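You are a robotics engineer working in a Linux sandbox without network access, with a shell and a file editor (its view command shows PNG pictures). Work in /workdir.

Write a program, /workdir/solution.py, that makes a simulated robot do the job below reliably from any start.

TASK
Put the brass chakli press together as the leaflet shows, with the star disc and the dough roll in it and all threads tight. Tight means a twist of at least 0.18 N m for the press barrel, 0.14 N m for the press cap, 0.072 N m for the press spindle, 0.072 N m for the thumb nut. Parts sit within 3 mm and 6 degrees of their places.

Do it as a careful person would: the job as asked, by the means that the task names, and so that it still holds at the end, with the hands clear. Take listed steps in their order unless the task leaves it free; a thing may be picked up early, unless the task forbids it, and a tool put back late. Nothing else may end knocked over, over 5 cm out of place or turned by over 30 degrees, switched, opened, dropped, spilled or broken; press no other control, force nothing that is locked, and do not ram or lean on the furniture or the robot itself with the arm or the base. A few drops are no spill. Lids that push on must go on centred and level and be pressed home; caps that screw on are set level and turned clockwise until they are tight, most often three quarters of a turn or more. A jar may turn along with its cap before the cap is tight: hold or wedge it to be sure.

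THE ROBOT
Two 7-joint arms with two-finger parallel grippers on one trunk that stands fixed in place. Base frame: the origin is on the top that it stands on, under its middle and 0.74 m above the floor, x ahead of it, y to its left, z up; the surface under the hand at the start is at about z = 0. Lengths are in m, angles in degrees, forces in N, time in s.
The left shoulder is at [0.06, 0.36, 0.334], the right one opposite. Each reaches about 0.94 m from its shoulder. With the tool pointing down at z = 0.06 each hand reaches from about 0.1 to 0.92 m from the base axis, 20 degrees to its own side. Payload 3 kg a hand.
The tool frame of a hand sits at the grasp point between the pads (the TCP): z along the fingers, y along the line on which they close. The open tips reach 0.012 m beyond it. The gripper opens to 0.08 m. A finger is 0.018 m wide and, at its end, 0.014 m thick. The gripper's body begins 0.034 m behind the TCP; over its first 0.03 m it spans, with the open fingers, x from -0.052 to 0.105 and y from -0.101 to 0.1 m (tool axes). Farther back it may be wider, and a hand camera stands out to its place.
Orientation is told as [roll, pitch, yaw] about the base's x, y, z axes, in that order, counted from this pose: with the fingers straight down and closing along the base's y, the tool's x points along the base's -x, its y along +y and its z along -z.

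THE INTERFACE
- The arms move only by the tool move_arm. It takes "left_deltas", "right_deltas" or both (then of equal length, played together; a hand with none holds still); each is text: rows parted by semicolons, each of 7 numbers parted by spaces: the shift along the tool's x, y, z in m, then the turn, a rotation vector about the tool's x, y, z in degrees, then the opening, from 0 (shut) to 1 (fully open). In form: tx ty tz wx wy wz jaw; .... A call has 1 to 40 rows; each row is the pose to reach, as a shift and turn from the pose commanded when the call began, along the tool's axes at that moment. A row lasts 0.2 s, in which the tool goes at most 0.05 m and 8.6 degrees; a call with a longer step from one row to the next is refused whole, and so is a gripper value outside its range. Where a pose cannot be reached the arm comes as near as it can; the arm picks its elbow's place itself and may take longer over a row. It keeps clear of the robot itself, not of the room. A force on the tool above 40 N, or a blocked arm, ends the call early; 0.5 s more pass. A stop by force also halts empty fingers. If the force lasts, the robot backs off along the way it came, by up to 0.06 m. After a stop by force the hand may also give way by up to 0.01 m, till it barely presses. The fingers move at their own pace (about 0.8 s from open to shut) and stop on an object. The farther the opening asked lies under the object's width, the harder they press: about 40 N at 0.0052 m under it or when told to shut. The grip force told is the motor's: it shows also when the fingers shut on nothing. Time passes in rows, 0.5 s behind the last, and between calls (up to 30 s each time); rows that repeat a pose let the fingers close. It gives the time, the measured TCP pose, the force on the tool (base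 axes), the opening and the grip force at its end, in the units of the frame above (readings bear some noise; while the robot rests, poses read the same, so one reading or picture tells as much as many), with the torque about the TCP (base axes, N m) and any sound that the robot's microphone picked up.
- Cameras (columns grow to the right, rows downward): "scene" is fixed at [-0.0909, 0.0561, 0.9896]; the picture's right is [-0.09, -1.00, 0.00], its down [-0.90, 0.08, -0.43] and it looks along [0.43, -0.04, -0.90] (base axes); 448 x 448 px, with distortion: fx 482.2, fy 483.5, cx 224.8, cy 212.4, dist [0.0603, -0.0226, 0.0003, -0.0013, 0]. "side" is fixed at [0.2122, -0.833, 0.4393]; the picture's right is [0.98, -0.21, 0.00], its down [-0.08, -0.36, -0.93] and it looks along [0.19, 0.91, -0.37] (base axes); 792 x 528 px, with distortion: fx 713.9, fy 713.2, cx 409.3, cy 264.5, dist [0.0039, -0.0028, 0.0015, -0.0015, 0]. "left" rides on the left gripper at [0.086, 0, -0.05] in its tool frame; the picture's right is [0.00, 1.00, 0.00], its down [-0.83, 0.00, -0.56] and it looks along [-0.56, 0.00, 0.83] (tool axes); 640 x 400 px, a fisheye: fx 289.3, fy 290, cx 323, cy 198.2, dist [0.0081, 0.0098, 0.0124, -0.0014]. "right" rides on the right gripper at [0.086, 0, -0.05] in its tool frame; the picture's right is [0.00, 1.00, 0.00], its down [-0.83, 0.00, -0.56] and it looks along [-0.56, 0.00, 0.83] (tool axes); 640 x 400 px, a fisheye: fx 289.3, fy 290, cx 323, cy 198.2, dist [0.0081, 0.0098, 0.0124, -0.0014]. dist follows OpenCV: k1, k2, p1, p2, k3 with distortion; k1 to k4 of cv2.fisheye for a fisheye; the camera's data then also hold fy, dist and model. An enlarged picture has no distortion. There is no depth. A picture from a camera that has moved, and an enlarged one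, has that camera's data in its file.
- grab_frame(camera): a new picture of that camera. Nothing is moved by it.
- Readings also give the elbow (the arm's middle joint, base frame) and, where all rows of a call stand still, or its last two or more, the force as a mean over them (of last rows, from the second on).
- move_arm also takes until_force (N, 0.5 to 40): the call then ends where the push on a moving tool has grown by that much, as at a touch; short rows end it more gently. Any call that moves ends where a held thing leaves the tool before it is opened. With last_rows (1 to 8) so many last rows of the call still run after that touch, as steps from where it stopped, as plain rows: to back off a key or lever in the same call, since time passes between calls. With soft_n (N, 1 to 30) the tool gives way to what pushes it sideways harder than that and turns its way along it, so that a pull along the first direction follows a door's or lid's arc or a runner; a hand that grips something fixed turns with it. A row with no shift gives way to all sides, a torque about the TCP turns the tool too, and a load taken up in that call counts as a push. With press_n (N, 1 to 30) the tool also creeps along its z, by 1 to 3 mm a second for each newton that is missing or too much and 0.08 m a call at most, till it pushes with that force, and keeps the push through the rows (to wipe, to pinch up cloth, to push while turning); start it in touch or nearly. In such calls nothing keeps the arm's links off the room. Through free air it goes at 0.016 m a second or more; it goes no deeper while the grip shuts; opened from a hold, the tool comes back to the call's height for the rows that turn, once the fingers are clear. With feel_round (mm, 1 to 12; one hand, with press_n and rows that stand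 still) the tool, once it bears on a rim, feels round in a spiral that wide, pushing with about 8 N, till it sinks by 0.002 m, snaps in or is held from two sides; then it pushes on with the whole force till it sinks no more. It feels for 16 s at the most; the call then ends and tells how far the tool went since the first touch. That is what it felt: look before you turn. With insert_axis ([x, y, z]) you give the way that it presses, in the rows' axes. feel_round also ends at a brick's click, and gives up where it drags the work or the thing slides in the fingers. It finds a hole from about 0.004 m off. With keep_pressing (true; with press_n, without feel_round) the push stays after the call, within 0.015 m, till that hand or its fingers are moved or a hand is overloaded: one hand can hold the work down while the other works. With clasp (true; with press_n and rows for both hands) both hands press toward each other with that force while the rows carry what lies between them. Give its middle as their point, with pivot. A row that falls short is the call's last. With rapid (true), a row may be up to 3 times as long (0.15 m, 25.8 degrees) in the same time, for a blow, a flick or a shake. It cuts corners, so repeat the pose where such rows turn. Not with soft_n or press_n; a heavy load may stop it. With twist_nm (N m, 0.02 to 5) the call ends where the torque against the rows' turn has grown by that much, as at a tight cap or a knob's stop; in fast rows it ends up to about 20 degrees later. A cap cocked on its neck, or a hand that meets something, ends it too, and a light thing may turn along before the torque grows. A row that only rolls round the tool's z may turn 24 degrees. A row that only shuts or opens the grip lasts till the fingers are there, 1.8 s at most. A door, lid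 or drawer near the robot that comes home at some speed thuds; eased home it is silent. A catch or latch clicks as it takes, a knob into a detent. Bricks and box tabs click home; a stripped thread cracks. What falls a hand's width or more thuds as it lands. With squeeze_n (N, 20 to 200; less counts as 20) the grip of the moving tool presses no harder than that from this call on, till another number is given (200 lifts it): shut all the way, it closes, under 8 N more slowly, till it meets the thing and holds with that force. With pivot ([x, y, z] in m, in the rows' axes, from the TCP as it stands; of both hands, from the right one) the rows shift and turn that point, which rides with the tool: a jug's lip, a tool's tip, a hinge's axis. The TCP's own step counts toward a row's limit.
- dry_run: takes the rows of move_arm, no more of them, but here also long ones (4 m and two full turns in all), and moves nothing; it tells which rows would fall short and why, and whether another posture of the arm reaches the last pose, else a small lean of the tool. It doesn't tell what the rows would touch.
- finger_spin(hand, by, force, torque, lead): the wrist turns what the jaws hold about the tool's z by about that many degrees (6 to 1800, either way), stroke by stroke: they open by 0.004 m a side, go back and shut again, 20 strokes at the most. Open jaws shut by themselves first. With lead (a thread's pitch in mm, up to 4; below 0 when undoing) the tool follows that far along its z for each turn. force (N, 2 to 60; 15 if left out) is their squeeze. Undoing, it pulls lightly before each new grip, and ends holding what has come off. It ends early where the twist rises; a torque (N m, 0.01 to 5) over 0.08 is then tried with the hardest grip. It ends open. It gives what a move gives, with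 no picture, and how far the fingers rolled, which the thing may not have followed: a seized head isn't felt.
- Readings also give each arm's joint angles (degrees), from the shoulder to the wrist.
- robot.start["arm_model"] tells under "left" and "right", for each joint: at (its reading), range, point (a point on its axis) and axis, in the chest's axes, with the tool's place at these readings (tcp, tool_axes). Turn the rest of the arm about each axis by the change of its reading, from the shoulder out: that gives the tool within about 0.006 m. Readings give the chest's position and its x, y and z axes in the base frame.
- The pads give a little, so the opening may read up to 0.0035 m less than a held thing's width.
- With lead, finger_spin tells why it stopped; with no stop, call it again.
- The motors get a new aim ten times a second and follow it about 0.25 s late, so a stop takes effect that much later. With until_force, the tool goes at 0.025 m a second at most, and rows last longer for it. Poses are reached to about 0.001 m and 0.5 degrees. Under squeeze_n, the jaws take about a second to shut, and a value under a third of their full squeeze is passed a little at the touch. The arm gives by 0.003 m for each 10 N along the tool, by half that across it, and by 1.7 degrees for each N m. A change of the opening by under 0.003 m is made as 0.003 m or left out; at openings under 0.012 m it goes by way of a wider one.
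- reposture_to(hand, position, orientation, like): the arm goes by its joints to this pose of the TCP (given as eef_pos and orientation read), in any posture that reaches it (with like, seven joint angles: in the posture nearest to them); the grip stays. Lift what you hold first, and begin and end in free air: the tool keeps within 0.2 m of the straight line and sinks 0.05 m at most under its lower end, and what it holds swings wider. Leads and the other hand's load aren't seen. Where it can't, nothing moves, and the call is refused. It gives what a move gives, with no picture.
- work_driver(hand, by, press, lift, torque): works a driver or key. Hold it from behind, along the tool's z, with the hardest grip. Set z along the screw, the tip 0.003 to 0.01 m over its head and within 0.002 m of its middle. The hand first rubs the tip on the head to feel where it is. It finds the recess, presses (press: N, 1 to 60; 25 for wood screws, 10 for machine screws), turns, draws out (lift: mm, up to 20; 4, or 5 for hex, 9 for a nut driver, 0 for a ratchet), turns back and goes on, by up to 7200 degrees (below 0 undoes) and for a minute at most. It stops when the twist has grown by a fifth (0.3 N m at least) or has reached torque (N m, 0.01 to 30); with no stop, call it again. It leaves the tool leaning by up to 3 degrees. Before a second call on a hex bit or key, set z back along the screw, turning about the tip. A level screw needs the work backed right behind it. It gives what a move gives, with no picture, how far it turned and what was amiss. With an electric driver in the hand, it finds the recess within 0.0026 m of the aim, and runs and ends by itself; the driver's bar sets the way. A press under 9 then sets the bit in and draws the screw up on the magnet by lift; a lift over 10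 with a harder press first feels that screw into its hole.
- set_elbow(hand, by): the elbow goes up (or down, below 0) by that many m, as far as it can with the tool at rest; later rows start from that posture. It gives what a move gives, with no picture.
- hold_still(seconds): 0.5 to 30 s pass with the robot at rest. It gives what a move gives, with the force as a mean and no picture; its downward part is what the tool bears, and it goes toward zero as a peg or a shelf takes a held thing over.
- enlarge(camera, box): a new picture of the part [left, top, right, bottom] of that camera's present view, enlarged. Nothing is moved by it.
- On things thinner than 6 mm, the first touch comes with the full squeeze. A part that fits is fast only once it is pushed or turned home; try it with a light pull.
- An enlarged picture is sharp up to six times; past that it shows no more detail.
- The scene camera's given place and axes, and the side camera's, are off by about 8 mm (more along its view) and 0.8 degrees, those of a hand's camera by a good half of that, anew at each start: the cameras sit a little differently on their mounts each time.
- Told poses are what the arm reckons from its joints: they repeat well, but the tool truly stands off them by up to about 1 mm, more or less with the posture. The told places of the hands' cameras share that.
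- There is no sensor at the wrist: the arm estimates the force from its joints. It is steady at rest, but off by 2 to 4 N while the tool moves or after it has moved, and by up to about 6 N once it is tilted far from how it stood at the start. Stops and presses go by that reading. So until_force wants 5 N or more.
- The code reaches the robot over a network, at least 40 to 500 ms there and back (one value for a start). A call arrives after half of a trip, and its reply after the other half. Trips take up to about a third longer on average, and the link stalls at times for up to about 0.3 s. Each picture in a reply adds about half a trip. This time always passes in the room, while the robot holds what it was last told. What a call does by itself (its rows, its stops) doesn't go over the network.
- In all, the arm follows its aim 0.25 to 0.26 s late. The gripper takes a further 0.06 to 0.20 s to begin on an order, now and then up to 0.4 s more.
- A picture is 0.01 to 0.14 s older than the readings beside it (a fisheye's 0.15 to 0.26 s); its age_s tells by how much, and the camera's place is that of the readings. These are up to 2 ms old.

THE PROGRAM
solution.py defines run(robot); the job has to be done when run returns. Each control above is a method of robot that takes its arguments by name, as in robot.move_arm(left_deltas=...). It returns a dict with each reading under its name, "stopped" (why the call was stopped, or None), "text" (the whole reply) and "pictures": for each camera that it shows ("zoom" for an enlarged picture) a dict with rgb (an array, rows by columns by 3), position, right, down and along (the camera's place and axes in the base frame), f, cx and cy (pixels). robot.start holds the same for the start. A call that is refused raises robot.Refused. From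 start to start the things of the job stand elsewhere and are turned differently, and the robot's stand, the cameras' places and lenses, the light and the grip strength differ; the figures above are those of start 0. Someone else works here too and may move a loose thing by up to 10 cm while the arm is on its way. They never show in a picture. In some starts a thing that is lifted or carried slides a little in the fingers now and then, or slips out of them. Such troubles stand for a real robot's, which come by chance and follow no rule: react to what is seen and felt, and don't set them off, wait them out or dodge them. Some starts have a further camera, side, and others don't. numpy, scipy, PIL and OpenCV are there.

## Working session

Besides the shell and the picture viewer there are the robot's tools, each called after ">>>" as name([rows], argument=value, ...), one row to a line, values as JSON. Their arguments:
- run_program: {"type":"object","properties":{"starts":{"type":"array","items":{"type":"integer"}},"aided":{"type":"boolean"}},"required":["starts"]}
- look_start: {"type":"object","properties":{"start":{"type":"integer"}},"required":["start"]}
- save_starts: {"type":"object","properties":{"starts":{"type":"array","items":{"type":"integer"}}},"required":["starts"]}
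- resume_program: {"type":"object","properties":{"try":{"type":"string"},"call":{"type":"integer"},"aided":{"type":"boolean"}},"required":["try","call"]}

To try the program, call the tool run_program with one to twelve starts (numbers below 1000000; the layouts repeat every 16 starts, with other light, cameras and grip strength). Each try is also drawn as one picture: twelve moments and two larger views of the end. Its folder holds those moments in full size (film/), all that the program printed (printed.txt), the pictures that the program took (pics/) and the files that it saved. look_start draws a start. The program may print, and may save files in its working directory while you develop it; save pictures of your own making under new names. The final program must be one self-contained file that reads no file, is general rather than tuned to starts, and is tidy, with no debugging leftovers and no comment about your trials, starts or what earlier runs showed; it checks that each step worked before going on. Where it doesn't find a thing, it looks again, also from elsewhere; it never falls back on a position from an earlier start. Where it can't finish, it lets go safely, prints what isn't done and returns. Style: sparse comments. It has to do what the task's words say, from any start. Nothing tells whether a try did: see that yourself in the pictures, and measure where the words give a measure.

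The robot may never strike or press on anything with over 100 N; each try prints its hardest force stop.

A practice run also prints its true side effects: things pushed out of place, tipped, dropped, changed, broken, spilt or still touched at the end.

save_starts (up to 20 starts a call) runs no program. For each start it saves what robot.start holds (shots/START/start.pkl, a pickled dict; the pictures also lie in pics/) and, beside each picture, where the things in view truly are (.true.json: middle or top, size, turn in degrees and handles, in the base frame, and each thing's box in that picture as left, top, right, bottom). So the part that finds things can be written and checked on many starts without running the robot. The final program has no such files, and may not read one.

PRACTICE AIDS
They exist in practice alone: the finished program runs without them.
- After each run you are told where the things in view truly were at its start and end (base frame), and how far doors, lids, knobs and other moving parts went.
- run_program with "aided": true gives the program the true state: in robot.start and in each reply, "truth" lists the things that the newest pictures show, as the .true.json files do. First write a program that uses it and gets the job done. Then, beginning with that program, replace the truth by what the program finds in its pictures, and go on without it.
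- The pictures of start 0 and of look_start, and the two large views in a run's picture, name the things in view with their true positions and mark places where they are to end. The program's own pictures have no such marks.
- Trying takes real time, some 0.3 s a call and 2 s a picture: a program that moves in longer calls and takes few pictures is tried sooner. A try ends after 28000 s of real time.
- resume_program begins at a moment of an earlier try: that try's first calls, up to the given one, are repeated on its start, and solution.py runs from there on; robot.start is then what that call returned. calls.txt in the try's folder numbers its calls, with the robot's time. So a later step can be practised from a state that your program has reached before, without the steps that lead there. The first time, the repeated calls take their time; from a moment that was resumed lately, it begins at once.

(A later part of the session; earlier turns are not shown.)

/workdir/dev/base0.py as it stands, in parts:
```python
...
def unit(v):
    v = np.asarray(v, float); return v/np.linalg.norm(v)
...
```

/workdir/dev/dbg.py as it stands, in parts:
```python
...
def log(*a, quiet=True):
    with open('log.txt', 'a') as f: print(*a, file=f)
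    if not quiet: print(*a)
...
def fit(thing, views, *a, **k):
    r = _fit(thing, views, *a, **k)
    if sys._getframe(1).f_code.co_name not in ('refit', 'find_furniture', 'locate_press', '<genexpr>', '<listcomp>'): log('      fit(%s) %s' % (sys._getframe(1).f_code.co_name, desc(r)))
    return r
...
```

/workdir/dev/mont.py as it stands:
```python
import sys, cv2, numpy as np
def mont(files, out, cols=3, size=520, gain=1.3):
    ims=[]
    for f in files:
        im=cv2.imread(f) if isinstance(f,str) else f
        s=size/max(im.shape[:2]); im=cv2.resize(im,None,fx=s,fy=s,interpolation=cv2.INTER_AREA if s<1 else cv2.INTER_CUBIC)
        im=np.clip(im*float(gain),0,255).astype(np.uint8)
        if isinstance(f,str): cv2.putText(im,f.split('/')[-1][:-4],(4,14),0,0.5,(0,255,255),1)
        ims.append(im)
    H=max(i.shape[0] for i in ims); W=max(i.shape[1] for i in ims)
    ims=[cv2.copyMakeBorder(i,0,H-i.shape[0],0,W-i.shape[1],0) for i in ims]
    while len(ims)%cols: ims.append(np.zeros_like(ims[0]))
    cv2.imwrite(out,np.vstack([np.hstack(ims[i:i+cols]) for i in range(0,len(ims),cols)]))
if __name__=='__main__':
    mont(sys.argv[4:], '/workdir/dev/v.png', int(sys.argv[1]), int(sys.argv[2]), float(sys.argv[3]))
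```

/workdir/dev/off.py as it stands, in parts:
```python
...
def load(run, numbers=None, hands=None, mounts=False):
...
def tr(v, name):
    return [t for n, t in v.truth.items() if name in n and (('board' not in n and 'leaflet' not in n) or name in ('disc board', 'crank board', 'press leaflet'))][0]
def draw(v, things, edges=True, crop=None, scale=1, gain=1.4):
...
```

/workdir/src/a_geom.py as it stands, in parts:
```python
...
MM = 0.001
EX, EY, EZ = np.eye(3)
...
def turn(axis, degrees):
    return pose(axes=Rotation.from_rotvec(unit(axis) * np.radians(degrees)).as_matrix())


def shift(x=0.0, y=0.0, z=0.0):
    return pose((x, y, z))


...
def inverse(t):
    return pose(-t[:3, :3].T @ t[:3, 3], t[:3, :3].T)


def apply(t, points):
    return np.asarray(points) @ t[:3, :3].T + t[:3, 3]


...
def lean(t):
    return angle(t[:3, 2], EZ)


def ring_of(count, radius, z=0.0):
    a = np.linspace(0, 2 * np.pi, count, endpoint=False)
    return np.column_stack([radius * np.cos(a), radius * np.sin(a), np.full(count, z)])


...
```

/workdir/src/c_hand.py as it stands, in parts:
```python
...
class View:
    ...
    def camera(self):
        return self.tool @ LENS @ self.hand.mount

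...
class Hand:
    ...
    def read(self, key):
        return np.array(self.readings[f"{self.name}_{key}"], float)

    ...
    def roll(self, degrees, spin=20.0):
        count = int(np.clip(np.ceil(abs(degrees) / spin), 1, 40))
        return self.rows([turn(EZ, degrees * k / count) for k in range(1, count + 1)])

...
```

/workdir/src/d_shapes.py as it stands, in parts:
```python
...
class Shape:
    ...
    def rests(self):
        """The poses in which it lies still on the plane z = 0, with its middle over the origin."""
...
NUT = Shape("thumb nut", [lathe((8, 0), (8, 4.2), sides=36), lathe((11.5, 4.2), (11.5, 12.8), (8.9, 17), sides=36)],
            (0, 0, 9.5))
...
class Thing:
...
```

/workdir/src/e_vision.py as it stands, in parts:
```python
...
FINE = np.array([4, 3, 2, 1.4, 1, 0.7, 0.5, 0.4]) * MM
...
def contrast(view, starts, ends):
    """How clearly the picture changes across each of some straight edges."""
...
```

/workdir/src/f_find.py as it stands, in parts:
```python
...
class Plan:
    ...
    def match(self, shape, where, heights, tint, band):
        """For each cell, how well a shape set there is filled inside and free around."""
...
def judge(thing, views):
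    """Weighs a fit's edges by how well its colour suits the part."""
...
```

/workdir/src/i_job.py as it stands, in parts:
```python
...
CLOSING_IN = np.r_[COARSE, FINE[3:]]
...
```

```bash
cd /workdir && cat src/f_find.py; cat dev/off.py
```

```text
# ---------------------------------------------------------------- finding things in wide views

class Plan:
    """The table top seen from above, as a grid on which the views vote."""

    def __init__(self, views, low, high, cell):
        self.views, self.low, self.cell = views, np.array(low), cell
        axes = [np.arange(a, b, cell) for a, b in zip(low, high)]
        self.grid = np.stack(np.meshgrid(*axes, indexing="ij"), axis=-1)
        self.layers, self.sights = {}, {}
        self.unexplained = [np.full(view.rgb.shape[:2], 255, np.uint8) for view in views]

    def sight(self, z):
        """For each view, the cells that it sees at this height and their pixels."""
        if z not in self.sights:
            points = np.column_stack([self.grid.reshape(-1, 2), np.full(self.grid[..., 0].size, z)])
            self.sights[z] = []
            for view in self.views:
                pixels = view.project(points)
                seen = view.inside(pixels, 1)
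                seen[seen] = ~hidden(view, points[seen])
                self.sights[z].append((seen, pixels[seen]))
        return self.sights[z]

    def layer(self, tint, z):
        """How well the views agree that the tint fills each cell at this height."""
        if (tint, z) not in self.layers:
            total, count = np.zeros((2, self.grid[..., 0].size))
            for view, unexplained, (seen, pixels) in zip(self.views, self.unexplained, self.sight(z)):
                weight = sample(unexplained, pixels)
                total[seen] += weight * sample(likeness(view, tint), pixels)
                count[seen] += weight
            agreed = (total / np.maximum(count, 1)) ** 3 * (count > min(2, len(self.views)) - 0.5)
            self.layers[tint, z] = agreed.reshape(self.grid.shape[:2]).astype(np.float32)
        return self.layers[tint, z]

    def explain(self, things):
        """Takes known things out of the views, so that smaller ones stand out."""
        self.layers.clear()
        for view, unexplained in zip(self.views, self.unexplained):
            for piece in (apply(thing.where, piece) for thing in things for piece in thing.shape.pieces):
                if np.all((piece - view.camera[:3, 3]) @ view.camera[:3, 2] > 0.02):
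                    corners = cv2.convexHull(np.int32(np.round(view.project(piece))))
                    cv2.fillConvexPoly(unexplained, corners, 0)
                    cv2.polylines(unexplained, [corners], True, 0, 4)

    def match(self, shape, where, heights, tint, band):
        """For each cell, how well a shape set there is filled inside and free around."""
        n = int(np.ceil((norm(apply(where, shape.points)[:, :2]).max() + band) / self.cell))
        patch = np.stack(np.meshgrid(*[np.arange(-n, n + 1) * self.cell] * 2, indexing="ij"), axis=-1)
        score, inner, outer = [], 0, 0
        for z in heights:
            local = apply(inverse(where), np.dstack([patch, np.full(patch.shape[:2], z)]))
            filled = shape.distance(local, shape.bright) < 0.3 * self.cell
            if shape.bore:
                filled &= norm(local[..., :2]) > 0.019
            around = cv2.distanceTransform(np.uint8(~filled), cv2.DIST_L2, 3) * self.cell
            free = (around > 1.1 * self.cell) & (around < band + self.cell)
            score.append((self.layer(tint, z), filled, free))
            inner, outer = inner + filled.sum(), outer + free.sum()
        return sum(cv2.filter2D(layer, -1, np.float32(filled / max(inner, 1) - 0.8 * free / max(outer, 1)),
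                                borderType=cv2.BORDER_CONSTANT) for layer, filled, free in score)

    def peaks(self, scores, poses, count, apart):
        best, which = np.max(scores, axis=0), np.argmax(scores, axis=0)
        found = []
        for _ in range(count):
            cell = np.unravel_index(best.argmax(), best.shape)
            if best[cell] < 0.12:
                break
            found.append((best[cell], shift(*self.grid[cell]) @ poses[which[cell]]))
            best[norm(self.grid - self.grid[cell]) < apart] = -1
        return found


FLAT = ((0.03, 0.03, 0.0005), (0.05, 0.05, 10))


def find_furniture(views):
    """The leaflet on its easel and the two boards."""
    plan = Plan(views, (0.05, -0.55), (0.75, 0.6), 6 * MM)
    poses = [turn(EZ, yaw) for yaw in range(-30, 31, 3)]
    found = plan.peaks([plan.match(LEAFLET, p, [0.002], "bare", 0.02) for p in poses], poses, 2, 0.05)
    leaflets = [fit(Thing(LEAFLET, where), views, 2 * COARSE, FLAT, 1 * MM) for _, where in found]
    if not leaflets:
        raise Trouble("the leaflet is not in sight")
    leaflet = max(leaflets, key=lambda t: t.quality)
    plan.explain([leaflet])
    poses = [turn(EZ, yaw) for yaw in range(-90, 90, 5)]
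    scores = [plan.match(BOARD, p, [0.006], "bare", 0.015) for p in poses]
    boards = [max((fit(Thing(BOARD, where @ turn(EZ, yaw)), views, 1.5 * COARSE, FLAT, 1 * MM) for yaw in (0, 90)),
                  key=lambda t: t.quality) for _, where in plan.peaks(scores, poses, 2, 0.2)]
    return leaflet, boards


def ground(boards, points, inset=0.0):
    """The height of whatever flat top lies under the points."""
    points = np.array(points, float)
    points[..., 2] = BOARD.height / 2
    over = [np.zeros(points.shape[:-1], bool)] + [board.distance(points) < -inset for board in boards]
    return BOARD.height * np.any(over, axis=0)


def airborne(boards, thing):
    return np.min(thing.points[:, 2] - ground(boards, thing.points, 0.003))


def filling(thing, views, tint):
    """The mean likeness of a tint inside a thing's silhouette."""
    inner = np.vstack([p[::7] * 0.75 + 0.25 * p.mean(axis=0) for p in thing.shape.pieces[:thing.shape.bright]])
    if thing.shape.bore:
        inner[:, :2] = unit(inner[:, :2]) * 0.025
    points = apply(thing.where, inner)
    values = []
    for view in views:
        pixels = view.project(points)
        seen = view.inside(pixels) & ~hidden(view, points)
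        for cover in masks(view, thing.shape):
            seen &= outside(pixels, *cover) > 0
        values += list(sample(likeness(view, tint), pixels[seen]))
    return np.mean(values) if values else 0.0


def judge(thing, views):
    """Weighs a fit's edges by how well its colour suits the part."""
    suits = ramp(filling(thing, views, thing.shape.tint), 0.2, 0.8)
    if thing.shape is CRANK:
        knob = Thing(KNOB, thing.where)
        suits *= 0.5 + 0.5 * ramp(filling(knob, views, "knob") - 0.3 * filling(knob, views, "white"), 0.0, 0.25)
    return replace(thing, quality=thing.quality * suits)


def candidates(plan, shape, boards, count=3):
    """Fits of a part at the likeliest places, for each way in which it can rest."""
    found = []
    rests = shape.rests()
    lifts = [0.004] * len(rests)
    if shape is DISC:
        rests, lifts = [rests[0]] * 2, [0.004, BOARD.height + PEDESTAL.height]
    if shape is SPINDLE:
        lifts[0] = BOARD.height
    for rest, lift in zip(rests, lifts):
        on_axis = shape.turned and abs(rest[2, 2]) > 0.99
        poses = [shift(z=lift) @ turn(EZ, yaw) @ rest for yaw in ([0] if on_axis else range(0, 360, 15))]
        top = apply(poses[0], np.vstack(shape.pieces[:shape.bright]))[:, 2].max()
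        heights = [z for z in (0.005, 0.011, 0.017, 0.023, 0.032, 0.044, 0.06, 0.08, 0.1) if lift < z < top]
        if shape is SPINDLE and on_axis:
            heights = [z for z in heights if z > 0.05]
        scores = [plan.match(shape, p, heights, shape.tint, 0.006) for p in poses]
        peaks = plan.peaks(scores, poses, count + 2 * (shape is DISC) + on_axis, 0.025)
        for score, where in peaks:
            if score > 0.5 * peaks[0][0]:
                thing = Thing(shape, where)
                ways = [thing] + [thing.turned(EZ, 180)] * (shape is CRANK)
                found += [refit(way, plan.views, boards) for way in ways]
    return found


def refit(thing, views, boards):
    near = sorted(views, key=lambda v: norm(v.camera[:3, 3] - thing.middle))
    near = [v for v in near if v.inside(v.project(thing.middle), 5) and not hidden(v, thing.middle[None])[0]][:4]
    thing = judge(fit(thing, near, COARSE, (0.01, 15), 0.7 * MM, 60), near)
    air = airborne(boards, thing)
    afloat = abs(air) > 0.005 and not (thing.shape is DISC and abs(air - PEDESTAL.height) < 0.004)
    return replace(thing, quality=thing.quality * (0.5 if afloat else 1) * (len(near) > 1))


def overlap(a, b):
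    """How deep two things stand in each other."""
    if norm(a.middle - b.middle) > a.shape.reach + b.shape.reach:
        return 0.0
    if norm(a.middle - b.middle) < 0.014:
        return np.inf
    return -min(x.distance(np.vstack([apply(y.where, y.shape.points[::5]), y.middle])).min() for x, y in ((a, b), (b, a)))


def choose(found, wanted, known=()):
    """The best fits that do not stand in each other, as many of each shape as wanted."""
    chosen = []
    for thing in sorted(found, key=lambda t: -t.quality * t.shape.reach ** 0.15):
        room = wanted.count(thing.shape) > sum(t.shape is thing.shape for t in chosen)
        if room and thing.quality > 0.25 and all(overlap(thing, t) < 0.004 for t in [*chosen, *known]):
            chosen.append(thing)
    return chosen
# offline helpers: load the sources and saved views
import glob, pickle, time, sys, types
for _f in sorted(glob.glob('/workdir/src/*.py')): exec(compile(open(_f).read(), _f, 'exec'))
sys.path.insert(0, '/workdir/dev')
from mont import mont
np.set_printoptions(precision=4, suppress=True, linewidth=220)
SHAPES = {s.name: s for s in (RING, DISC, SPARE, BARREL, DOUGH, PISTON, CAP, SPINDLE, CRANK, NUT, BOARD, HOLDER, PEDESTAL, LEAFLET)}
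class FakeHand:
    def __init__(s, name): s.name = name; s.mount = np.eye(4); s.bias = 0.0
def load(run, numbers=None, hands=None, mounts=False):
    hands = hands or {h: FakeHand(h) for h in HANDS}; out = []
    files = sorted(glob.glob(f'/workdir/runs/{run}/v[0-9]*.pkl')) if numbers is None else [f'/workdir/runs/{run}/v{n:03d}.pkl' for n in numbers]
    for f in files:
        d = pickle.load(open(f, 'rb'))
        if mounts: hands[d['hand']].mount = d['mount']; hands[d['hand']].colours = d.get('colours')
        v = View(cv2.imdecode(d['rgb'], 1), d['f'], d['centre'], hands[d['hand']], d['tool'], d['gap'], d['shades'], [Thing(SHAPES[n], w) for n, w in d.get('others', [])])
        v.truth = d['truth']; v.joints = d['joints']; out.append(v)
    return out, hands
def tr(v, name):
    return [t for n, t in v.truth.items() if name in n and (('board' not in n and 'leaflet' not in n) or name in ('disc board', 'crank board', 'press leaflet'))][0]
def draw(v, things, edges=True, crop=None, scale=1, gain=1.4):
    im = cv2.resize(np.clip(v.rgb[:, :, ::-1]*gain, 0, 255).astype(np.uint8), None, fx=scale, fy=scale, interpolation=cv2.INTER_CUBIC)
    for t in things:
        X, px, n = outline(t.shape, t.where, v, v.camera, 200, masks(v, t.shape))
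        if not len(X): continue
        for p in px: cv2.circle(im, tuple(np.int32(((p+0.5)*scale-0.5)*8)), 4, (255, 255, 0), -1, cv2.LINE_AA, 3)
        if edges:
            e, c = find_edges(v, t.shape.tint, px, n, 6)
            for p, k in zip(px+e[:, None]*n, c):
                if k > 0.2: cv2.circle(im, tuple(np.int32(((p+0.5)*scale-0.5)*8)), 4, (255, 0, 255), -1, cv2.LINE_AA, 3)
    return im
def add_columns(V):
    col = np.array([(0.06, y, z, 0.078) for y in (0.36, -0.36) for z in np.arange(0, 0.36, 0.04)])
    for v in V: v.shades = np.vstack([v.shades, col])
def desc(t):
    return '%-10s mid %s lean %.1f axis %s head %.1f q %.2f' % (t.shape.name, np.round(t.middle*1000, 1), lean(t.where), np.round(t.where[:3, 2], 3), heading(t.where), t.quality)
```

```bash
cd /workdir && cat > dev/insp.py <<'EOF'
exec(open('/workdir/dev/off.py').read())
import re, os
def cases(name, since=30):
    """(run, view numbers, logged result) for every inspect of a part"""
    out = []
    for f in sorted(glob.glob('/workdir/runs/*/log.txt')):
        run = f.split('/')[-2]
        if int(run[:3]) < since: continue
        cur = None
        for l in open(f):
            if l.startswith('>> inspect') and name in l: cur = []
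            elif cur is not None:
                m = re.match(r'\s+#\d+ view (\d+)', l)
                if m: cur.append(int(m[1]))
                if l.startswith('<< inspect'):
                    m = re.search(r'foot \[([^]]*)\] lean (\S+) axis \[([^]]*)\].* q (\S+)', l)
                    if len(cur) == 2: out.append((run, cur, m and (np.array(m[1].split(), float)/1000, float(m[2]), np.array(m[3].split(), float), float(m[4]))))
                    cur = None
    return out
if __name__ == '__main__':
    print([round(lean(r)) for r in NUT.rests()])
    for run, nums, res in cases('thumb nut'):
        V, H = load(run, nums, mounts=True)
        if not V[1].truth: continue
        t = tr(V[1], 'thumb nut')
        print(run, nums, t['centre'], 'tilt', t['tilt'], 'yaw', t['yaw'], '| seen', res and (res[1], res[3]), '' if res and abs(res[1]-t['tilt']) < 6 else 'BAD')
EOF
python3 dev/insp.py
```

```text
[0, 50, 90, 122, 180]
032_start11 [136, 137] [0.158, -0.167, 0.017] tilt 0 yaw 31.0 | seen (179.1, 0.87) BAD
036_start4 [96, 97] [0.394, -0.048, 0.011] tilt 90 yaw 2.0 | seen (87.9, 0.97) 
036_start4 [104, 105] [0.394, -0.048, 0.011] tilt 90 yaw 2.0 | seen (89.5, 1.0) 
036_start4 [112, 113] [0.394, -0.048, 0.011] tilt 90 yaw 2.0 | seen (89.3, 0.99) 
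036_start4 [120, 121] [0.394, -0.048, 0.011] tilt 90 yaw 2.0 | seen (89.3, 1.0) 
036_start4 [128, 129] [0.394, -0.048, 0.011] tilt 90 yaw 2.0 | seen (89.7, 0.99) 
036_start4 [136, 137] [0.394, -0.048, 0.011] tilt 90 yaw 2.0 | seen (89.8, 1.0) 
036_start4 [144, 145] [0.394, -0.048, 0.011] tilt 90 yaw 2.0 | seen (89.5, 0.98) 
036_start4 [152, 153] [0.394, -0.048, 0.011] tilt 90 yaw 2.0 | seen (89.3, 0.99) 
048_start1 [107, 108] [0.282, -0.212, 0.009] tilt 0 yaw 71.0 | seen (0.0, 0.95) 
048_start3 [87, 88] [0.241, -0.314, 0.011] tilt 90 yaw -4.0 | seen (90.8, 0.97) 
048_start3 [91, 92] [0.232, -0.159, 0.019] tilt 90 yaw -5.0 | seen (90.7, 0.79) 
048_start3 [95, 96] [0.233, -0.12, 0.017] tilt 0 yaw 165.0 | seen (0.0, 0.88) 
053_start11 [157, 158] [0.158, -0.167, 0.017] tilt 0 yaw 31.0 | seen (0.0, 0.85) 
053_start4 [92, 93] [0.394, -0.048, 0.011] tilt 90 yaw 2.0 | seen (87.9, 0.97) 
053_start4 [94, 95] [0.394, -0.048, 0.011] tilt 90 yaw 2.0 | seen (90.2, 0.97) 
053_start4 [98, 99] [0.37, -0.101, 0.019] tilt 90 yaw 2.0 | seen (89.8, 0.92) 
053_start4 [100, 101] [0.37, -0.101, 0.019] tilt 90 yaw 2.0 | seen (90.7, 0.79) 
053_start4 [104, 105] [0.316, -0.103, 0.017] tilt 0 yaw 133.0 | seen (64.2, 0.78) BAD
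053_start4 [108, 109] [0.288, -0.107, 0.019] tilt 90 yaw 172.0 | seen (86.8, 0.82) 
053_start4 [112, 113] [0.293, -0.102, 0.017] tilt 0 yaw 75.0 | seen (81.3, 0.78) BAD
053_start4 [122, 123] [0.284, -0.102, 0.019] tilt 90 yaw 176.0 | seen (87.6, 0.9) 
053_start4 [126, 127] [0.292, -0.102, 0.017] tilt 0 yaw 97.0 | seen (14.7, 0.77) BAD
053_start4 [138, 139] [0.246, -0.101, 0.017] tilt 0 yaw 13.0 | seen (0.0, 0.86) 
053_start5 [106, 107] [0.43, -0.132, 0.011] tilt 90 yaw -92.0 | seen (89.7, 0.94) 
053_start5 [110, 111] [0.386, -0.119, 0.019] tilt 90 yaw -33.0 | seen (90.1, 0.97) 
053_start5 [112, 113] [0.386, -0.119, 0.019] tilt 90 yaw -33.0 | seen (88.6, 0.92) 
053_start5 [116, 117] [0.291, -0.159, 0.017] tilt 0 yaw 44.0 | seen (0.0, 0.86) 
053_start9 [148, 149] [0.436, -0.169, 0.011] tilt 90 yaw 97.0 | seen (90.1, 0.93) 
053_start9 [152, 153] [0.349, -0.1, 0.019] tilt 90 yaw 96.0 | seen (89.5, 0.75) 
053_start9 [156, 157] [0.311, -0.102, 0.017] tilt 0 yaw -134.0 | seen (0.0, 0.88) 
053_start9 [158, 159] [0.311, -0.102, 0.017] tilt 0 yaw -134.0 | seen (133.5, 0.87) BAD
053_start9 [167, 168] [0.344, -0.155, 0.017] tilt 180 yaw 149.0 | seen (176.6, 0.54) 
053_start9 [171, 172] [0.23, -0.119, 0.019] tilt 90 yaw -96.0 | seen (89.4, 0.8) 
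053_start9 [175, 176] [0.235, -0.12, 0.017] tilt 0 yaw -15.0 | seen (132.7, 0.86) BAD
053_start9 [184, 185] [0.235, -0.12, 0.017] tilt 0 yaw -15.0 | seen (0.0, 0.88) 
054_start4 [25, 26] [0.394, -0.048, 0.011] tilt 90 yaw 2.0 | seen (90.0, 0.97) 
054_start4 [32, 33] [0.37, 0.019, 0.011] tilt 90 yaw -28.0 | seen (89.1, 1.0) 
054_start4 [39, 40] [0.252, 0.158, 0.017] tilt 0 yaw 105.0 | seen (17.1, 0.83) BAD
054_start4 [48, 49] [0.304, 0.191, 0.017] tilt 0 yaw 102.0 | seen (142.6, 0.81) BAD
054_start4 [55, 56] [0.249, 0.162, 0.019] tilt 51 yaw -168.0 | seen (34.0, 0.92) BAD
054_start4 [62, 63] [0.222, 0.166, 0.019] tilt 51 yaw -168.0 | seen (50.1, 0.88) 
054_start4 [69, 70] [0.232, 0.159, 0.017] tilt 0 yaw 128.0 | seen (150.3, 0.83) BAD
054_start4 [76, 77] [0.228, 0.17, 0.019] tilt 51 yaw -30.0 | seen (140.8, 0.89) BAD
054_start5 [25, 26] [0.43, -0.132, 0.011] tilt 90 yaw -92.0 | seen (89.6, 0.95) 
054_start5 [32, 33] [0.389, 0.02, 0.011] tilt 90 yaw -31.0 | seen (90.6, 0.95) 
054_start5 [39, 40] [0.389, 0.045, 0.009] tilt 0 yaw 134.0 | seen (0.0, 0.97) 
054_start5 [47, 48] [0.389, 0.045, 0.009] tilt 0 yaw 134.0 | seen (0.0, 0.96) 
054_start5 [55, 56] [0.389, 0.045, 0.009] tilt 0 yaw 134.0 | seen (0.0, 0.97) 
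054_start5 [63, 64] [0.389, 0.045, 0.009] tilt 0 yaw 134.0 | seen (0.0, 0.97) 
054_start5 [71, 72] [0.389, 0.045, 0.009] tilt 0 yaw 134.0 | seen (0.0, 0.96) 
054_start5 [79, 80] [0.389, 0.045, 0.009] tilt 0 yaw 134.0 | seen (0.0, 0.97) 
054_start5 [87, 88] [0.389, 0.045, 0.009] tilt 0 yaw 134.0 | seen (0.0, 0.97) 
```

```bash
cd /workdir && cat > /tmp/n1.py <<'EOF'
exec(open('/workdir/dev/insp.py').read().split("if __name__")[0])
ims=[]
for run,nums in (('053_start4',[104,105]),('054_start4',[69,70]),('054_start4',[55,56]),('053_start9',[167,168]),('053_start4',[100,101]),('054_start5',[39,40])):
    V,H=load(run,nums,mounts=True); t=tr(V[1],'thumb nut')
    for v in V:
        th=[]
        if t['tilt']==0:
            th=[fit(Thing(NUT,shift(t['centre'][0],t['centre'][1],t['foot_top_z'][0])),V,FINE,(0.003,0.05))]
        im=draw(v,th,False,gain=1.2); n=len(im); ims.append(im[n//5:-n//5,n//5:-n//5])
mont(ims,'/workdir/dev/v.png',4,380,1.0)
EOF
python3 /tmp/n1.py
```

```text
(no output)
```

View /workdir/dev/v.png

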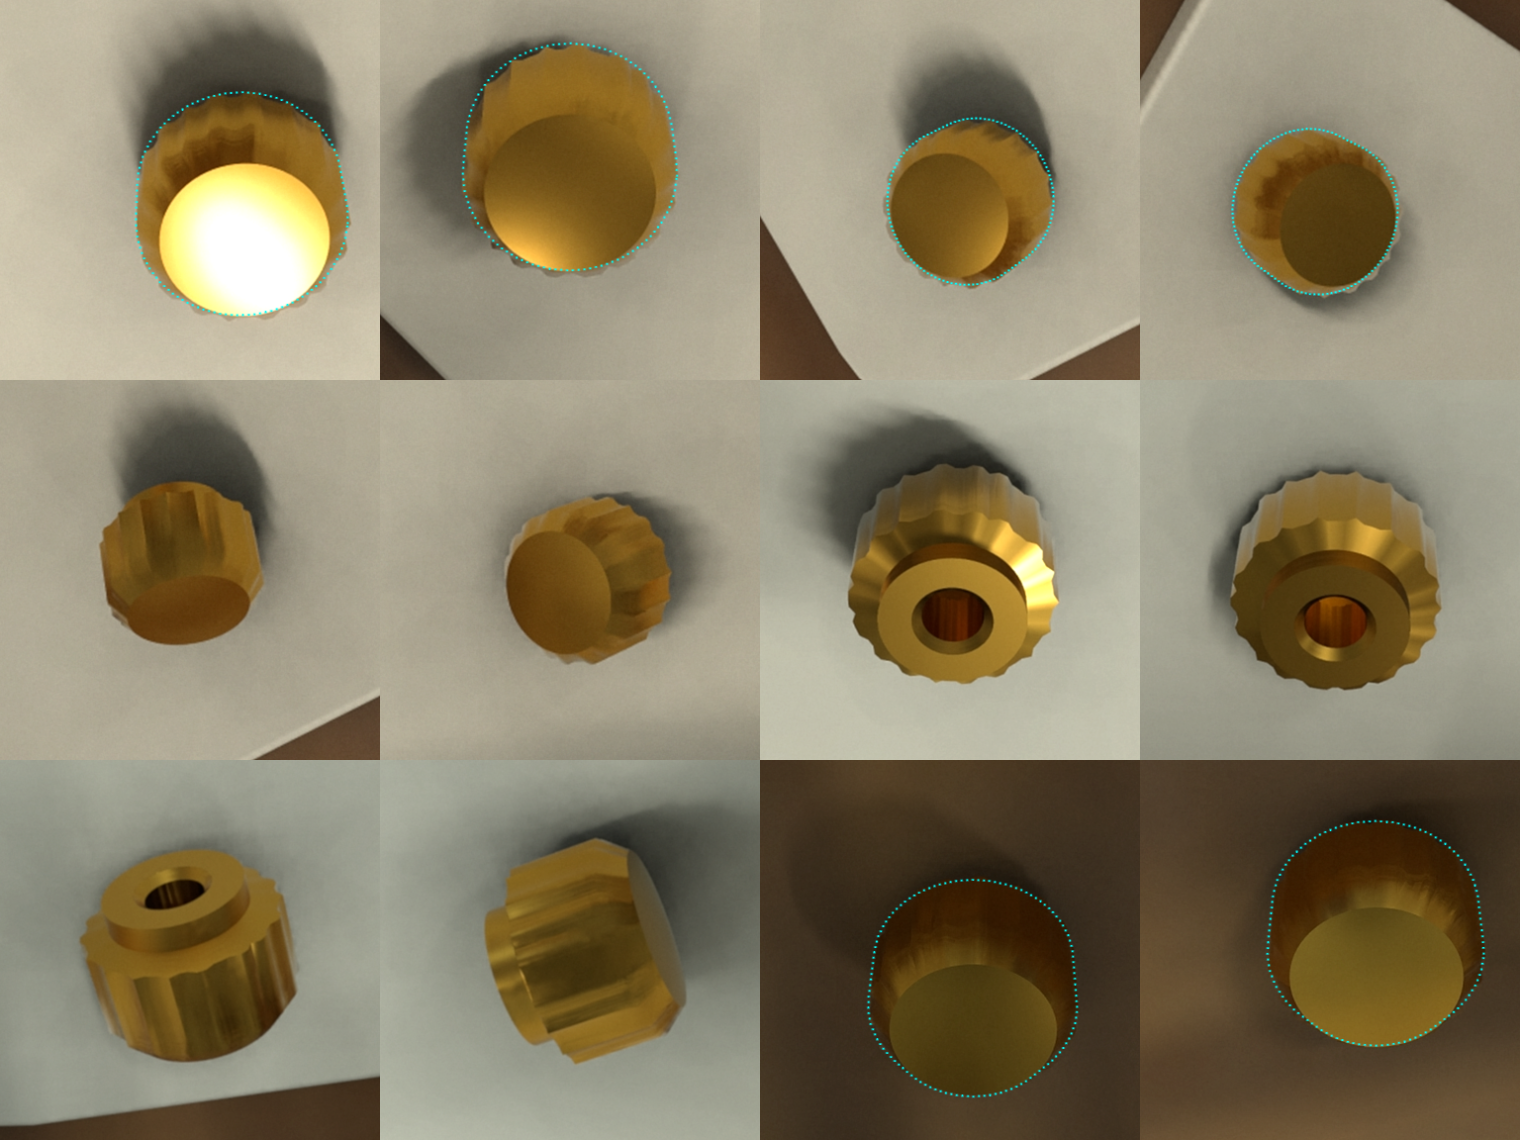

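```bash
cd /workdir && cat > /tmp/n2.py <<'EOF'
exec(open('/workdir/dev/insp.py').read().split("if __name__")[0])
def face_edges(nut, views):
    out=[]
    for view in views:
        eye=apply(inverse(nut.where), view.camera[:3,3])
        facing=unit(eye)[2]
        circles=[(8.9,17)] if facing>0 else [(8,0),(4.2,0)]
        if abs(facing)<0.25: continue
        offs=np.vstack([np.zeros(3), ring_of(6,0.4*MM), ring_of(8,0.8*MM)])
        vals=[]
        for r,z in circles:
            rim=apply(nut.where, ring_of(16,r*MM,z*MM)+offs[:,None])
            c=contrast(view,rim,np.roll(rim,1,axis=1))
            vals.append(c)
        c=np.concatenate(vals,axis=1)
        out.append(np.sort(c,axis=1)[:,:c.shape[1]//2].mean(axis=1).max())
    return out
seen=set()
for run,nums,res in cases('thumb nut'):
    V,H=load(run,nums,mounts=True)
    if not V[1].truth or res is None: continue
    t=tr(V[1],'thumb nut'); key=(run,tuple(t['centre']))
    if key in seen and abs(res[1]-t['tilt'])<6: continue
    seen.add(key)
    ground_z=0.008 if t['centre'][2]>0.014 else 0.0
    base=shift(t['centre'][0]+0.002,t['centre'][1]-0.001,ground_z); row=[]
    t0=time.time()
    for rest in NUT.rests():
        fits=[judge(fit(Thing(NUT,base@turn(EZ,y)@rest),V,CLOSING_IN[2:],((0.01,0.01,0.001),(0.05,0.05,20))),V) for y in ([0] if abs(rest[2,2])>0.99 else range(0,360,60))]
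        sc=[(f.quality,face_edges(f,V)) for f in fits]
        q,e=max(sc,key=lambda s:s[0]+np.mean(s[1] or [0.3]))
        row.append('%s%.2f/%s'%('*' if abs(lean(rest)-t['tilt'])<5 else ' ',q,','.join('%.2f'%x for x in e).ljust(9)))
    print(run[:3],nums[0],' '.join(row),'%.1fs'%(time.time()-t0))
EOF
python3 /tmp/n2.py
```

```text
032 136 *0.84/0.35,0.48  0.84/0.24,0.22  0.58/0.22       0.78/0.21,0.18  0.86/0.17,0.13 0.7s
036 96  0.53/0.35,0.26  0.53/0.32,0.30 *0.97/0.55       0.60/0.23,0.20  0.50/0.22,0.22 0.7s
048 107 *0.94/0.83,0.37  0.83/0.29,0.32  0.70/0.38,0.28  0.83/0.22,0.25  0.92/0.24,0.18 0.6s
048 87  0.49/0.25,0.28  0.69/0.37,0.24 *0.96/0.66,0.66  0.60/0.34,0.33  0.49/0.30,0.31 0.7s
048 91  0.55/0.36,0.28  0.64/0.36,0.29 *0.80/0.51,0.51  0.62/0.31       0.57/0.34,0.29 0.6s
048 95 *0.88/0.40,0.42  0.76/0.23,0.18  0.68/0.20,0.25  0.79/0.19,0.18  0.85/0.18,0.15 0.7s
053 157 *0.87/0.31,0.44  0.79/0.24,0.22  0.57/0.24       0.79/0.19,0.15  0.85/0.16,0.12 0.7s
053 92  0.53/0.33,0.26  0.53/0.33,0.31 *0.96/0.56       0.58/0.21,0.21  0.51/0.23,0.22 0.7s
053 98  0.54/0.25,0.32  0.70/0.38,0.25 *0.93/0.51,0.56  0.69/0.18,0.23  0.54/0.23,0.25 0.7s
053 104 *0.77/0.37,0.25  0.63/0.18,0.24  0.60/0.36,0.17  0.68/0.21,0.16  0.74/0.17,0.15 0.7s
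053 108  0.49/0.31,0.26  0.57/0.39,0.27 *0.69/0.43       0.59/0.24,0.17  0.51/0.30,0.23 0.7s
053 112 *0.69/0.43,0.35  0.66/0.27,0.28  0.66/0.26,0.23  0.56/           0.74/0.17,0.14 0.7s
053 122  0.60/0.33,0.25  0.63/0.43,0.24 *0.87/0.51       0.68/0.19,0.17  0.61/0.37,0.25 0.7s
053 126 *0.74/0.40,0.36  0.67/0.27,0.24  0.57/           0.68/0.20,0.19  0.73/0.17,0.16 0.7s
053 138 *0.88/0.38,0.45  0.84/0.20,0.25  0.63/0.27,0.20  0.79/0.20,0.18  0.83/0.16,0.16 0.7s
053 106  0.55/0.27,0.32  0.66/0.25,0.29 *0.94/0.63       0.63/0.23,0.23  0.56/0.20,0.24 0.6s
053 110  0.60/0.31,0.22  0.55/0.38      *0.96/0.43       0.62/0.22,0.21  0.60/0.31,0.29 0.6s
053 116 *0.85/0.46,0.36  0.79/0.25,0.28  0.65/0.26,0.18  0.79/0.20,0.15  0.86/0.26,0.20 0.6s
053 148  0.49/0.35,0.29  0.62/0.28,0.23 *0.93/0.64       0.61/0.23,0.24  0.51/0.20,0.21 0.8s
053 152  0.53/0.36,0.34  0.53/0.42,0.32 *0.62/0.28,0.36  0.61/0.20,0.19  0.51/0.27,0.25 0.7s
053 156 *0.86/0.49,0.37  0.75/0.25,0.30  0.70/0.24,0.19  0.84/0.18,0.14  0.84/0.23,0.19 0.7s
053 158 *0.85/0.48,0.32  0.77/0.19,0.17  0.66/0.17,0.20  0.77/0.16,0.16  0.83/0.16,0.13 0.6s
053 167  0.53/0.36,0.31  0.36/0.19       0.47/0.31,0.25  0.33/          *0.54/0.56,0.37 0.7s
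053 171  0.40/0.24,0.33  0.55/0.37,0.29 *0.79/0.54       0.53/0.27,0.28  0.39/0.28,0.29 0.7s
053 175 *0.86/0.62,0.60  0.78/0.18,0.26  0.61/0.29       0.67/0.16,0.23  0.80/0.13,0.19 0.6s
054 25  0.62/0.33,0.31  0.72/0.45,0.33 *0.97/0.60,0.57  0.76/0.21,0.27  0.57/0.24,0.26 1.1s
054 32  0.55/0.31,0.33  0.60/0.25,0.40 *0.99/0.61       0.63/0.27,0.24  0.54/0.23,0.25 1.1s
054 39 *0.71/0.32,0.35  0.64/0.24,0.19  0.61/0.24,0.25  0.64/0.15,0.21  0.70/0.14,0.15 1.1s
054 48 *0.67/0.36,0.36  0.63/0.33,0.20  0.61/0.21,0.21  0.68/0.22,0.16  0.70/0.18,0.16 0.8s
054 55  0.76/0.18,0.19 *0.93/0.56,0.52  0.81/0.21,0.23  0.85/0.20,0.17  0.75/0.17,0.18 0.8s
054 62  0.54/0.22,0.25 *0.87/0.77,0.57  0.64/0.27,0.32  0.69/0.25,0.20  0.51/0.22,0.18 0.8s
054 69 *0.71/0.49,0.41  0.66/0.21,0.20  0.65/0.26,0.25  0.64/0.17,0.21  0.75/0.14,0.14 0.7s
054 76  0.70/0.21,0.17 *0.79/0.28,0.35  0.72/0.27       0.79/0.25,0.23  0.71/0.20,0.17 0.8s
054 25  0.64/0.30,0.28  0.78/0.36,0.22 *0.95/0.71,0.57  0.74/0.29,0.23  0.65/0.27,0.21 0.7s
054 32  0.55/0.35,0.34  0.70/0.38,0.25 *0.95/0.65       0.61/0.36,0.25  0.54/0.23,0.25 0.6s
054 39 *0.96/0.48,0.46  0.84/0.16,0.21  0.73/0.21,0.24  0.81/0.17,0.14  0.90/0.13,0.11 0.6s
```

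```bash
cd /workdir && for r in 053_start11 053_start4 053_start5 053_start9 048_start1 048_start3; do echo == $r; awk '/^>> (aim|come_down|set_down|set_on)/{ph=$2} /fit\(measure_load\)/{q=q" "$NF; nm=$2} /^<< measure_load/{if(ph!="set_down") printf "%s %s:%s%s; ", nm, ph, q, ($3=="TROUBLE"?" FAIL":""); q=""} END{print ""}' runs/$r/log.txt; done; grep -B12 "measure_load TROUBLE" runs/053_start11/log.txt | grep "fit(m\|view" | cut -c1-150
```

```text
== 053_start11
star aim: 0.98 0.97 0.98 0.98; star come_down: 1.00 1.00 0.00 0.00; barrel aim: 0.50 0.50 0.16 0.18; barrel come_down: 0.37 0.03 0.03 0.00; dough aim: 0.99 0.99 0.99 0.27; dough come_down: 0.95 0.89 0.34 0.30; piston aim: 0.97 0.97 0.97 0.97; piston come_down: 0.53 0.53 0.00 0.00; cap aim: 0.78 0.78 0.78 0.62; cap come_down: 0.61 0.64 0.14 0.11; spindle aim: 0.86 0.88 0.65 0.60; spindle come_down: 0.89 0.81 0.53 0.30; crank aim: 0.91 0.89 0.89 0.00; crank come_down: 0.33 0.36 0.17 0.00; thumb aim: 0.99 0.99 0.99 0.01; thumb come_down: 0.91 0.91 0.91 0.11; 
== 053_start4
star aim: 0.98 0.99 0.99 0.98; star come_down: 1.00 1.00 0.00 0.00; barrel aim: 0.56 0.54 0.24 0.22; barrel come_down: 0.50 0.50 0.11 0.10; barrel set_on: 0.54 0.54 0.06 0.04; dough aim: 0.96 0.95 0.96 0.32; dough come_down: 0.98 0.98 0.41 0.36; piston aim: 0.98 0.97 0.98 0.97; piston come_down: 0.53 0.53 0.00 0.00; cap aim: 0.84 0.84 0.84 0.60; cap come_down: 0.61 0.61 0.08 0.18; spindle aim: 0.94 0.96 0.90 0.73; spindle come_down: 0.93 0.87 0.74 0.36; crank aim: 0.91 0.91 0.91 0.14; crank come_down: 0.50 0.47 0.47 0.00; thumb aim: 0.38 0.39 0.41 0.05; thumb come_down: 0.19 0.22 0.17 0.08 FAIL; thumb aim: 1.00 1.00 1.00 0.05; thumb come_down: 0.47 0.47 0.06 0.00; 
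== 053_start5
star aim: 0.99 0.99 0.99 0.54; star come_down: 1.00 1.00 0.00 0.00; barrel aim: 0.51 0.52 0.31 0.18; barrel come_down: 0.35 0.12 0.08 0.07; dough aim: 0.94 0.94 0.94 0.23; dough come_down: 0.88 0.91 0.36 0.24; piston aim: 0.96 0.96 0.96 0.96; piston come_down: 0.61 0.61 0.61 0.06; cap aim: 0.83 0.83 0.83 0.64; cap come_down: 0.68 0.70 0.11 0.08; spindle aim: 0.92 0.92 0.92 0.65; spindle come_down: 0.91 0.91 0.71 0.40; crank aim: 0.93 0.93 0.93 0.14; crank come_down: 0.44 0.44 0.44 0.00; thumb aim: 0.99 0.99 0.99 0.01; thumb come_down: 0.47 0.47 0.08 0.06; 
== 053_start9
star aim: 0.98 0.98 0.98 0.98; star come_down: 1.00 1.00 0.00 0.00; barrel aim: 0.51 0.51 0.27 0.20; barrel come_down: 0.45 0.45 0.19 0.14; dough aim: 0.99 0.99 0.99 0.27; piston aim: 0.89 0.89 0.89 0.90; piston come_down: 0.44 0.44 0.00 0.03; cap aim: 0.86 0.87 0.85 0.66; cap come_down: 0.58 0.58 0.14 0.22; spindle aim: 0.94 0.95 0.77 0.55; spindle come_down: 0.84 0.91 0.58 0.51; spindle set_on: 0.93 0.88 0.38 0.42; crank aim: 0.95 0.95 0.95 0.00; crank come_down: 0.50 0.50 0.50 0.00; thumb aim: 0.99 0.99 0.99 0.09; thumb come_down: 0.50 0.50 0.08 0.08; 
== 048_start1
star aim: 0.96 0.96 0.96 0.96; star come_down: 1.00 1.00 0.00 0.00; barrel aim: 0.49 0.52 0.21 0.17; barrel come_down: 0.41 0.08 0.05 0.03; dough aim: 0.91 0.90 0.84 0.28; dough come_down: 0.74 0.70 0.19 0.19; piston aim: 0.67 0.67 0.53 0.53; piston come_down: 0.64 0.61 0.00 0.03; cap aim: 0.84 0.85 0.85 0.52; cap come_down: 0.81 0.81 0.31 0.25; spindle aim: 0.84 0.81 0.64 0.61; spindle come_down: 0.79 0.81 0.50 0.44; crank aim: 0.69 0.69 0.69 0.11; crank come_down: 0.33 0.33 0.11 0.08; thumb aim: 0.72 0.68 0.66 0.08; thumb come_down: 0.95 0.95 0.95 0.03; 
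== 048_start3
star aim: 0.98 0.99 0.99 0.99; star come_down: 1.00 1.00 0.00 0.00; barrel aim: 0.47 0.47 0.27 0.24; barrel come_down: 0.45 0.11 0.14 0.08; dough aim: 0.93 0.93 0.93 0.27; dough come_down: 0.80 0.80 0.38 0.28; piston aim: 0.97 0.97 0.97 0.97; piston come_down: 0.28 0.25 0.03 0.00; cap aim: 0.82 0.82 0.82 0.61; cap come_down: 0.64 0.64 0.19 0.19; spindle aim: 0.84 0.83 0.65 0.63; spindle come_down: 0.78 0.75 0.53 0.43; crank aim: 0.85 0.89 0.89 0.14; crank come_down: 0.47 0.47 0.47 0.00; thumb aim: 0.99 0.99 0.99 0.09; thumb come_down: 0.93 0.93 0.93 0.08; 
   #795 view 120
      fit(measure_load) crank      foot [-29.8 -51.6  29.9] lean 179.9 axis [-0.002  0.001 -1.   ] head 59.5 q 0.12
      fit(measure_load) crank      foot [-30.1 -51.7  33.4] lean 179.9 axis [-0.002  0.001 -1.   ] head 58.9 q 0.23
      fit(measure_load) crank      foot [-29.8 -51.7  36.9] lean 179.8 axis [-0.002  0.002 -1.   ] head 59.6 q 0.11
      fit(measure_load) crank      foot [-29.4 -52.3  39.5] lean 179.8 axis [-0.002  0.002 -1.   ] head 60.3 q 0.02
   #870 view 134
      fit(measure_load) crank      foot [-29.7 -51.3  28.2] lean 180.0 axis [ 0.001  0.001 -1.   ] head 60.4 q 0.21
      fit(measure_load) crank      foot [-30.1 -51.6  32.1] lean 179.9 axis [ 0.001  0.001 -1.   ] head 59.5 q 0.20
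      fit(measure_load) crank      foot [-29.9 -51.8  36.4] lean 179.9 axis [ 0.001  0.001 -1.   ] head 59.8 q 0.11
      fit(measure_load) crank      foot [-29.7 -52.1  41.3] lean 180.0 axis [ 0.001  0.001 -1.   ] head 60.2 q 0.00
```

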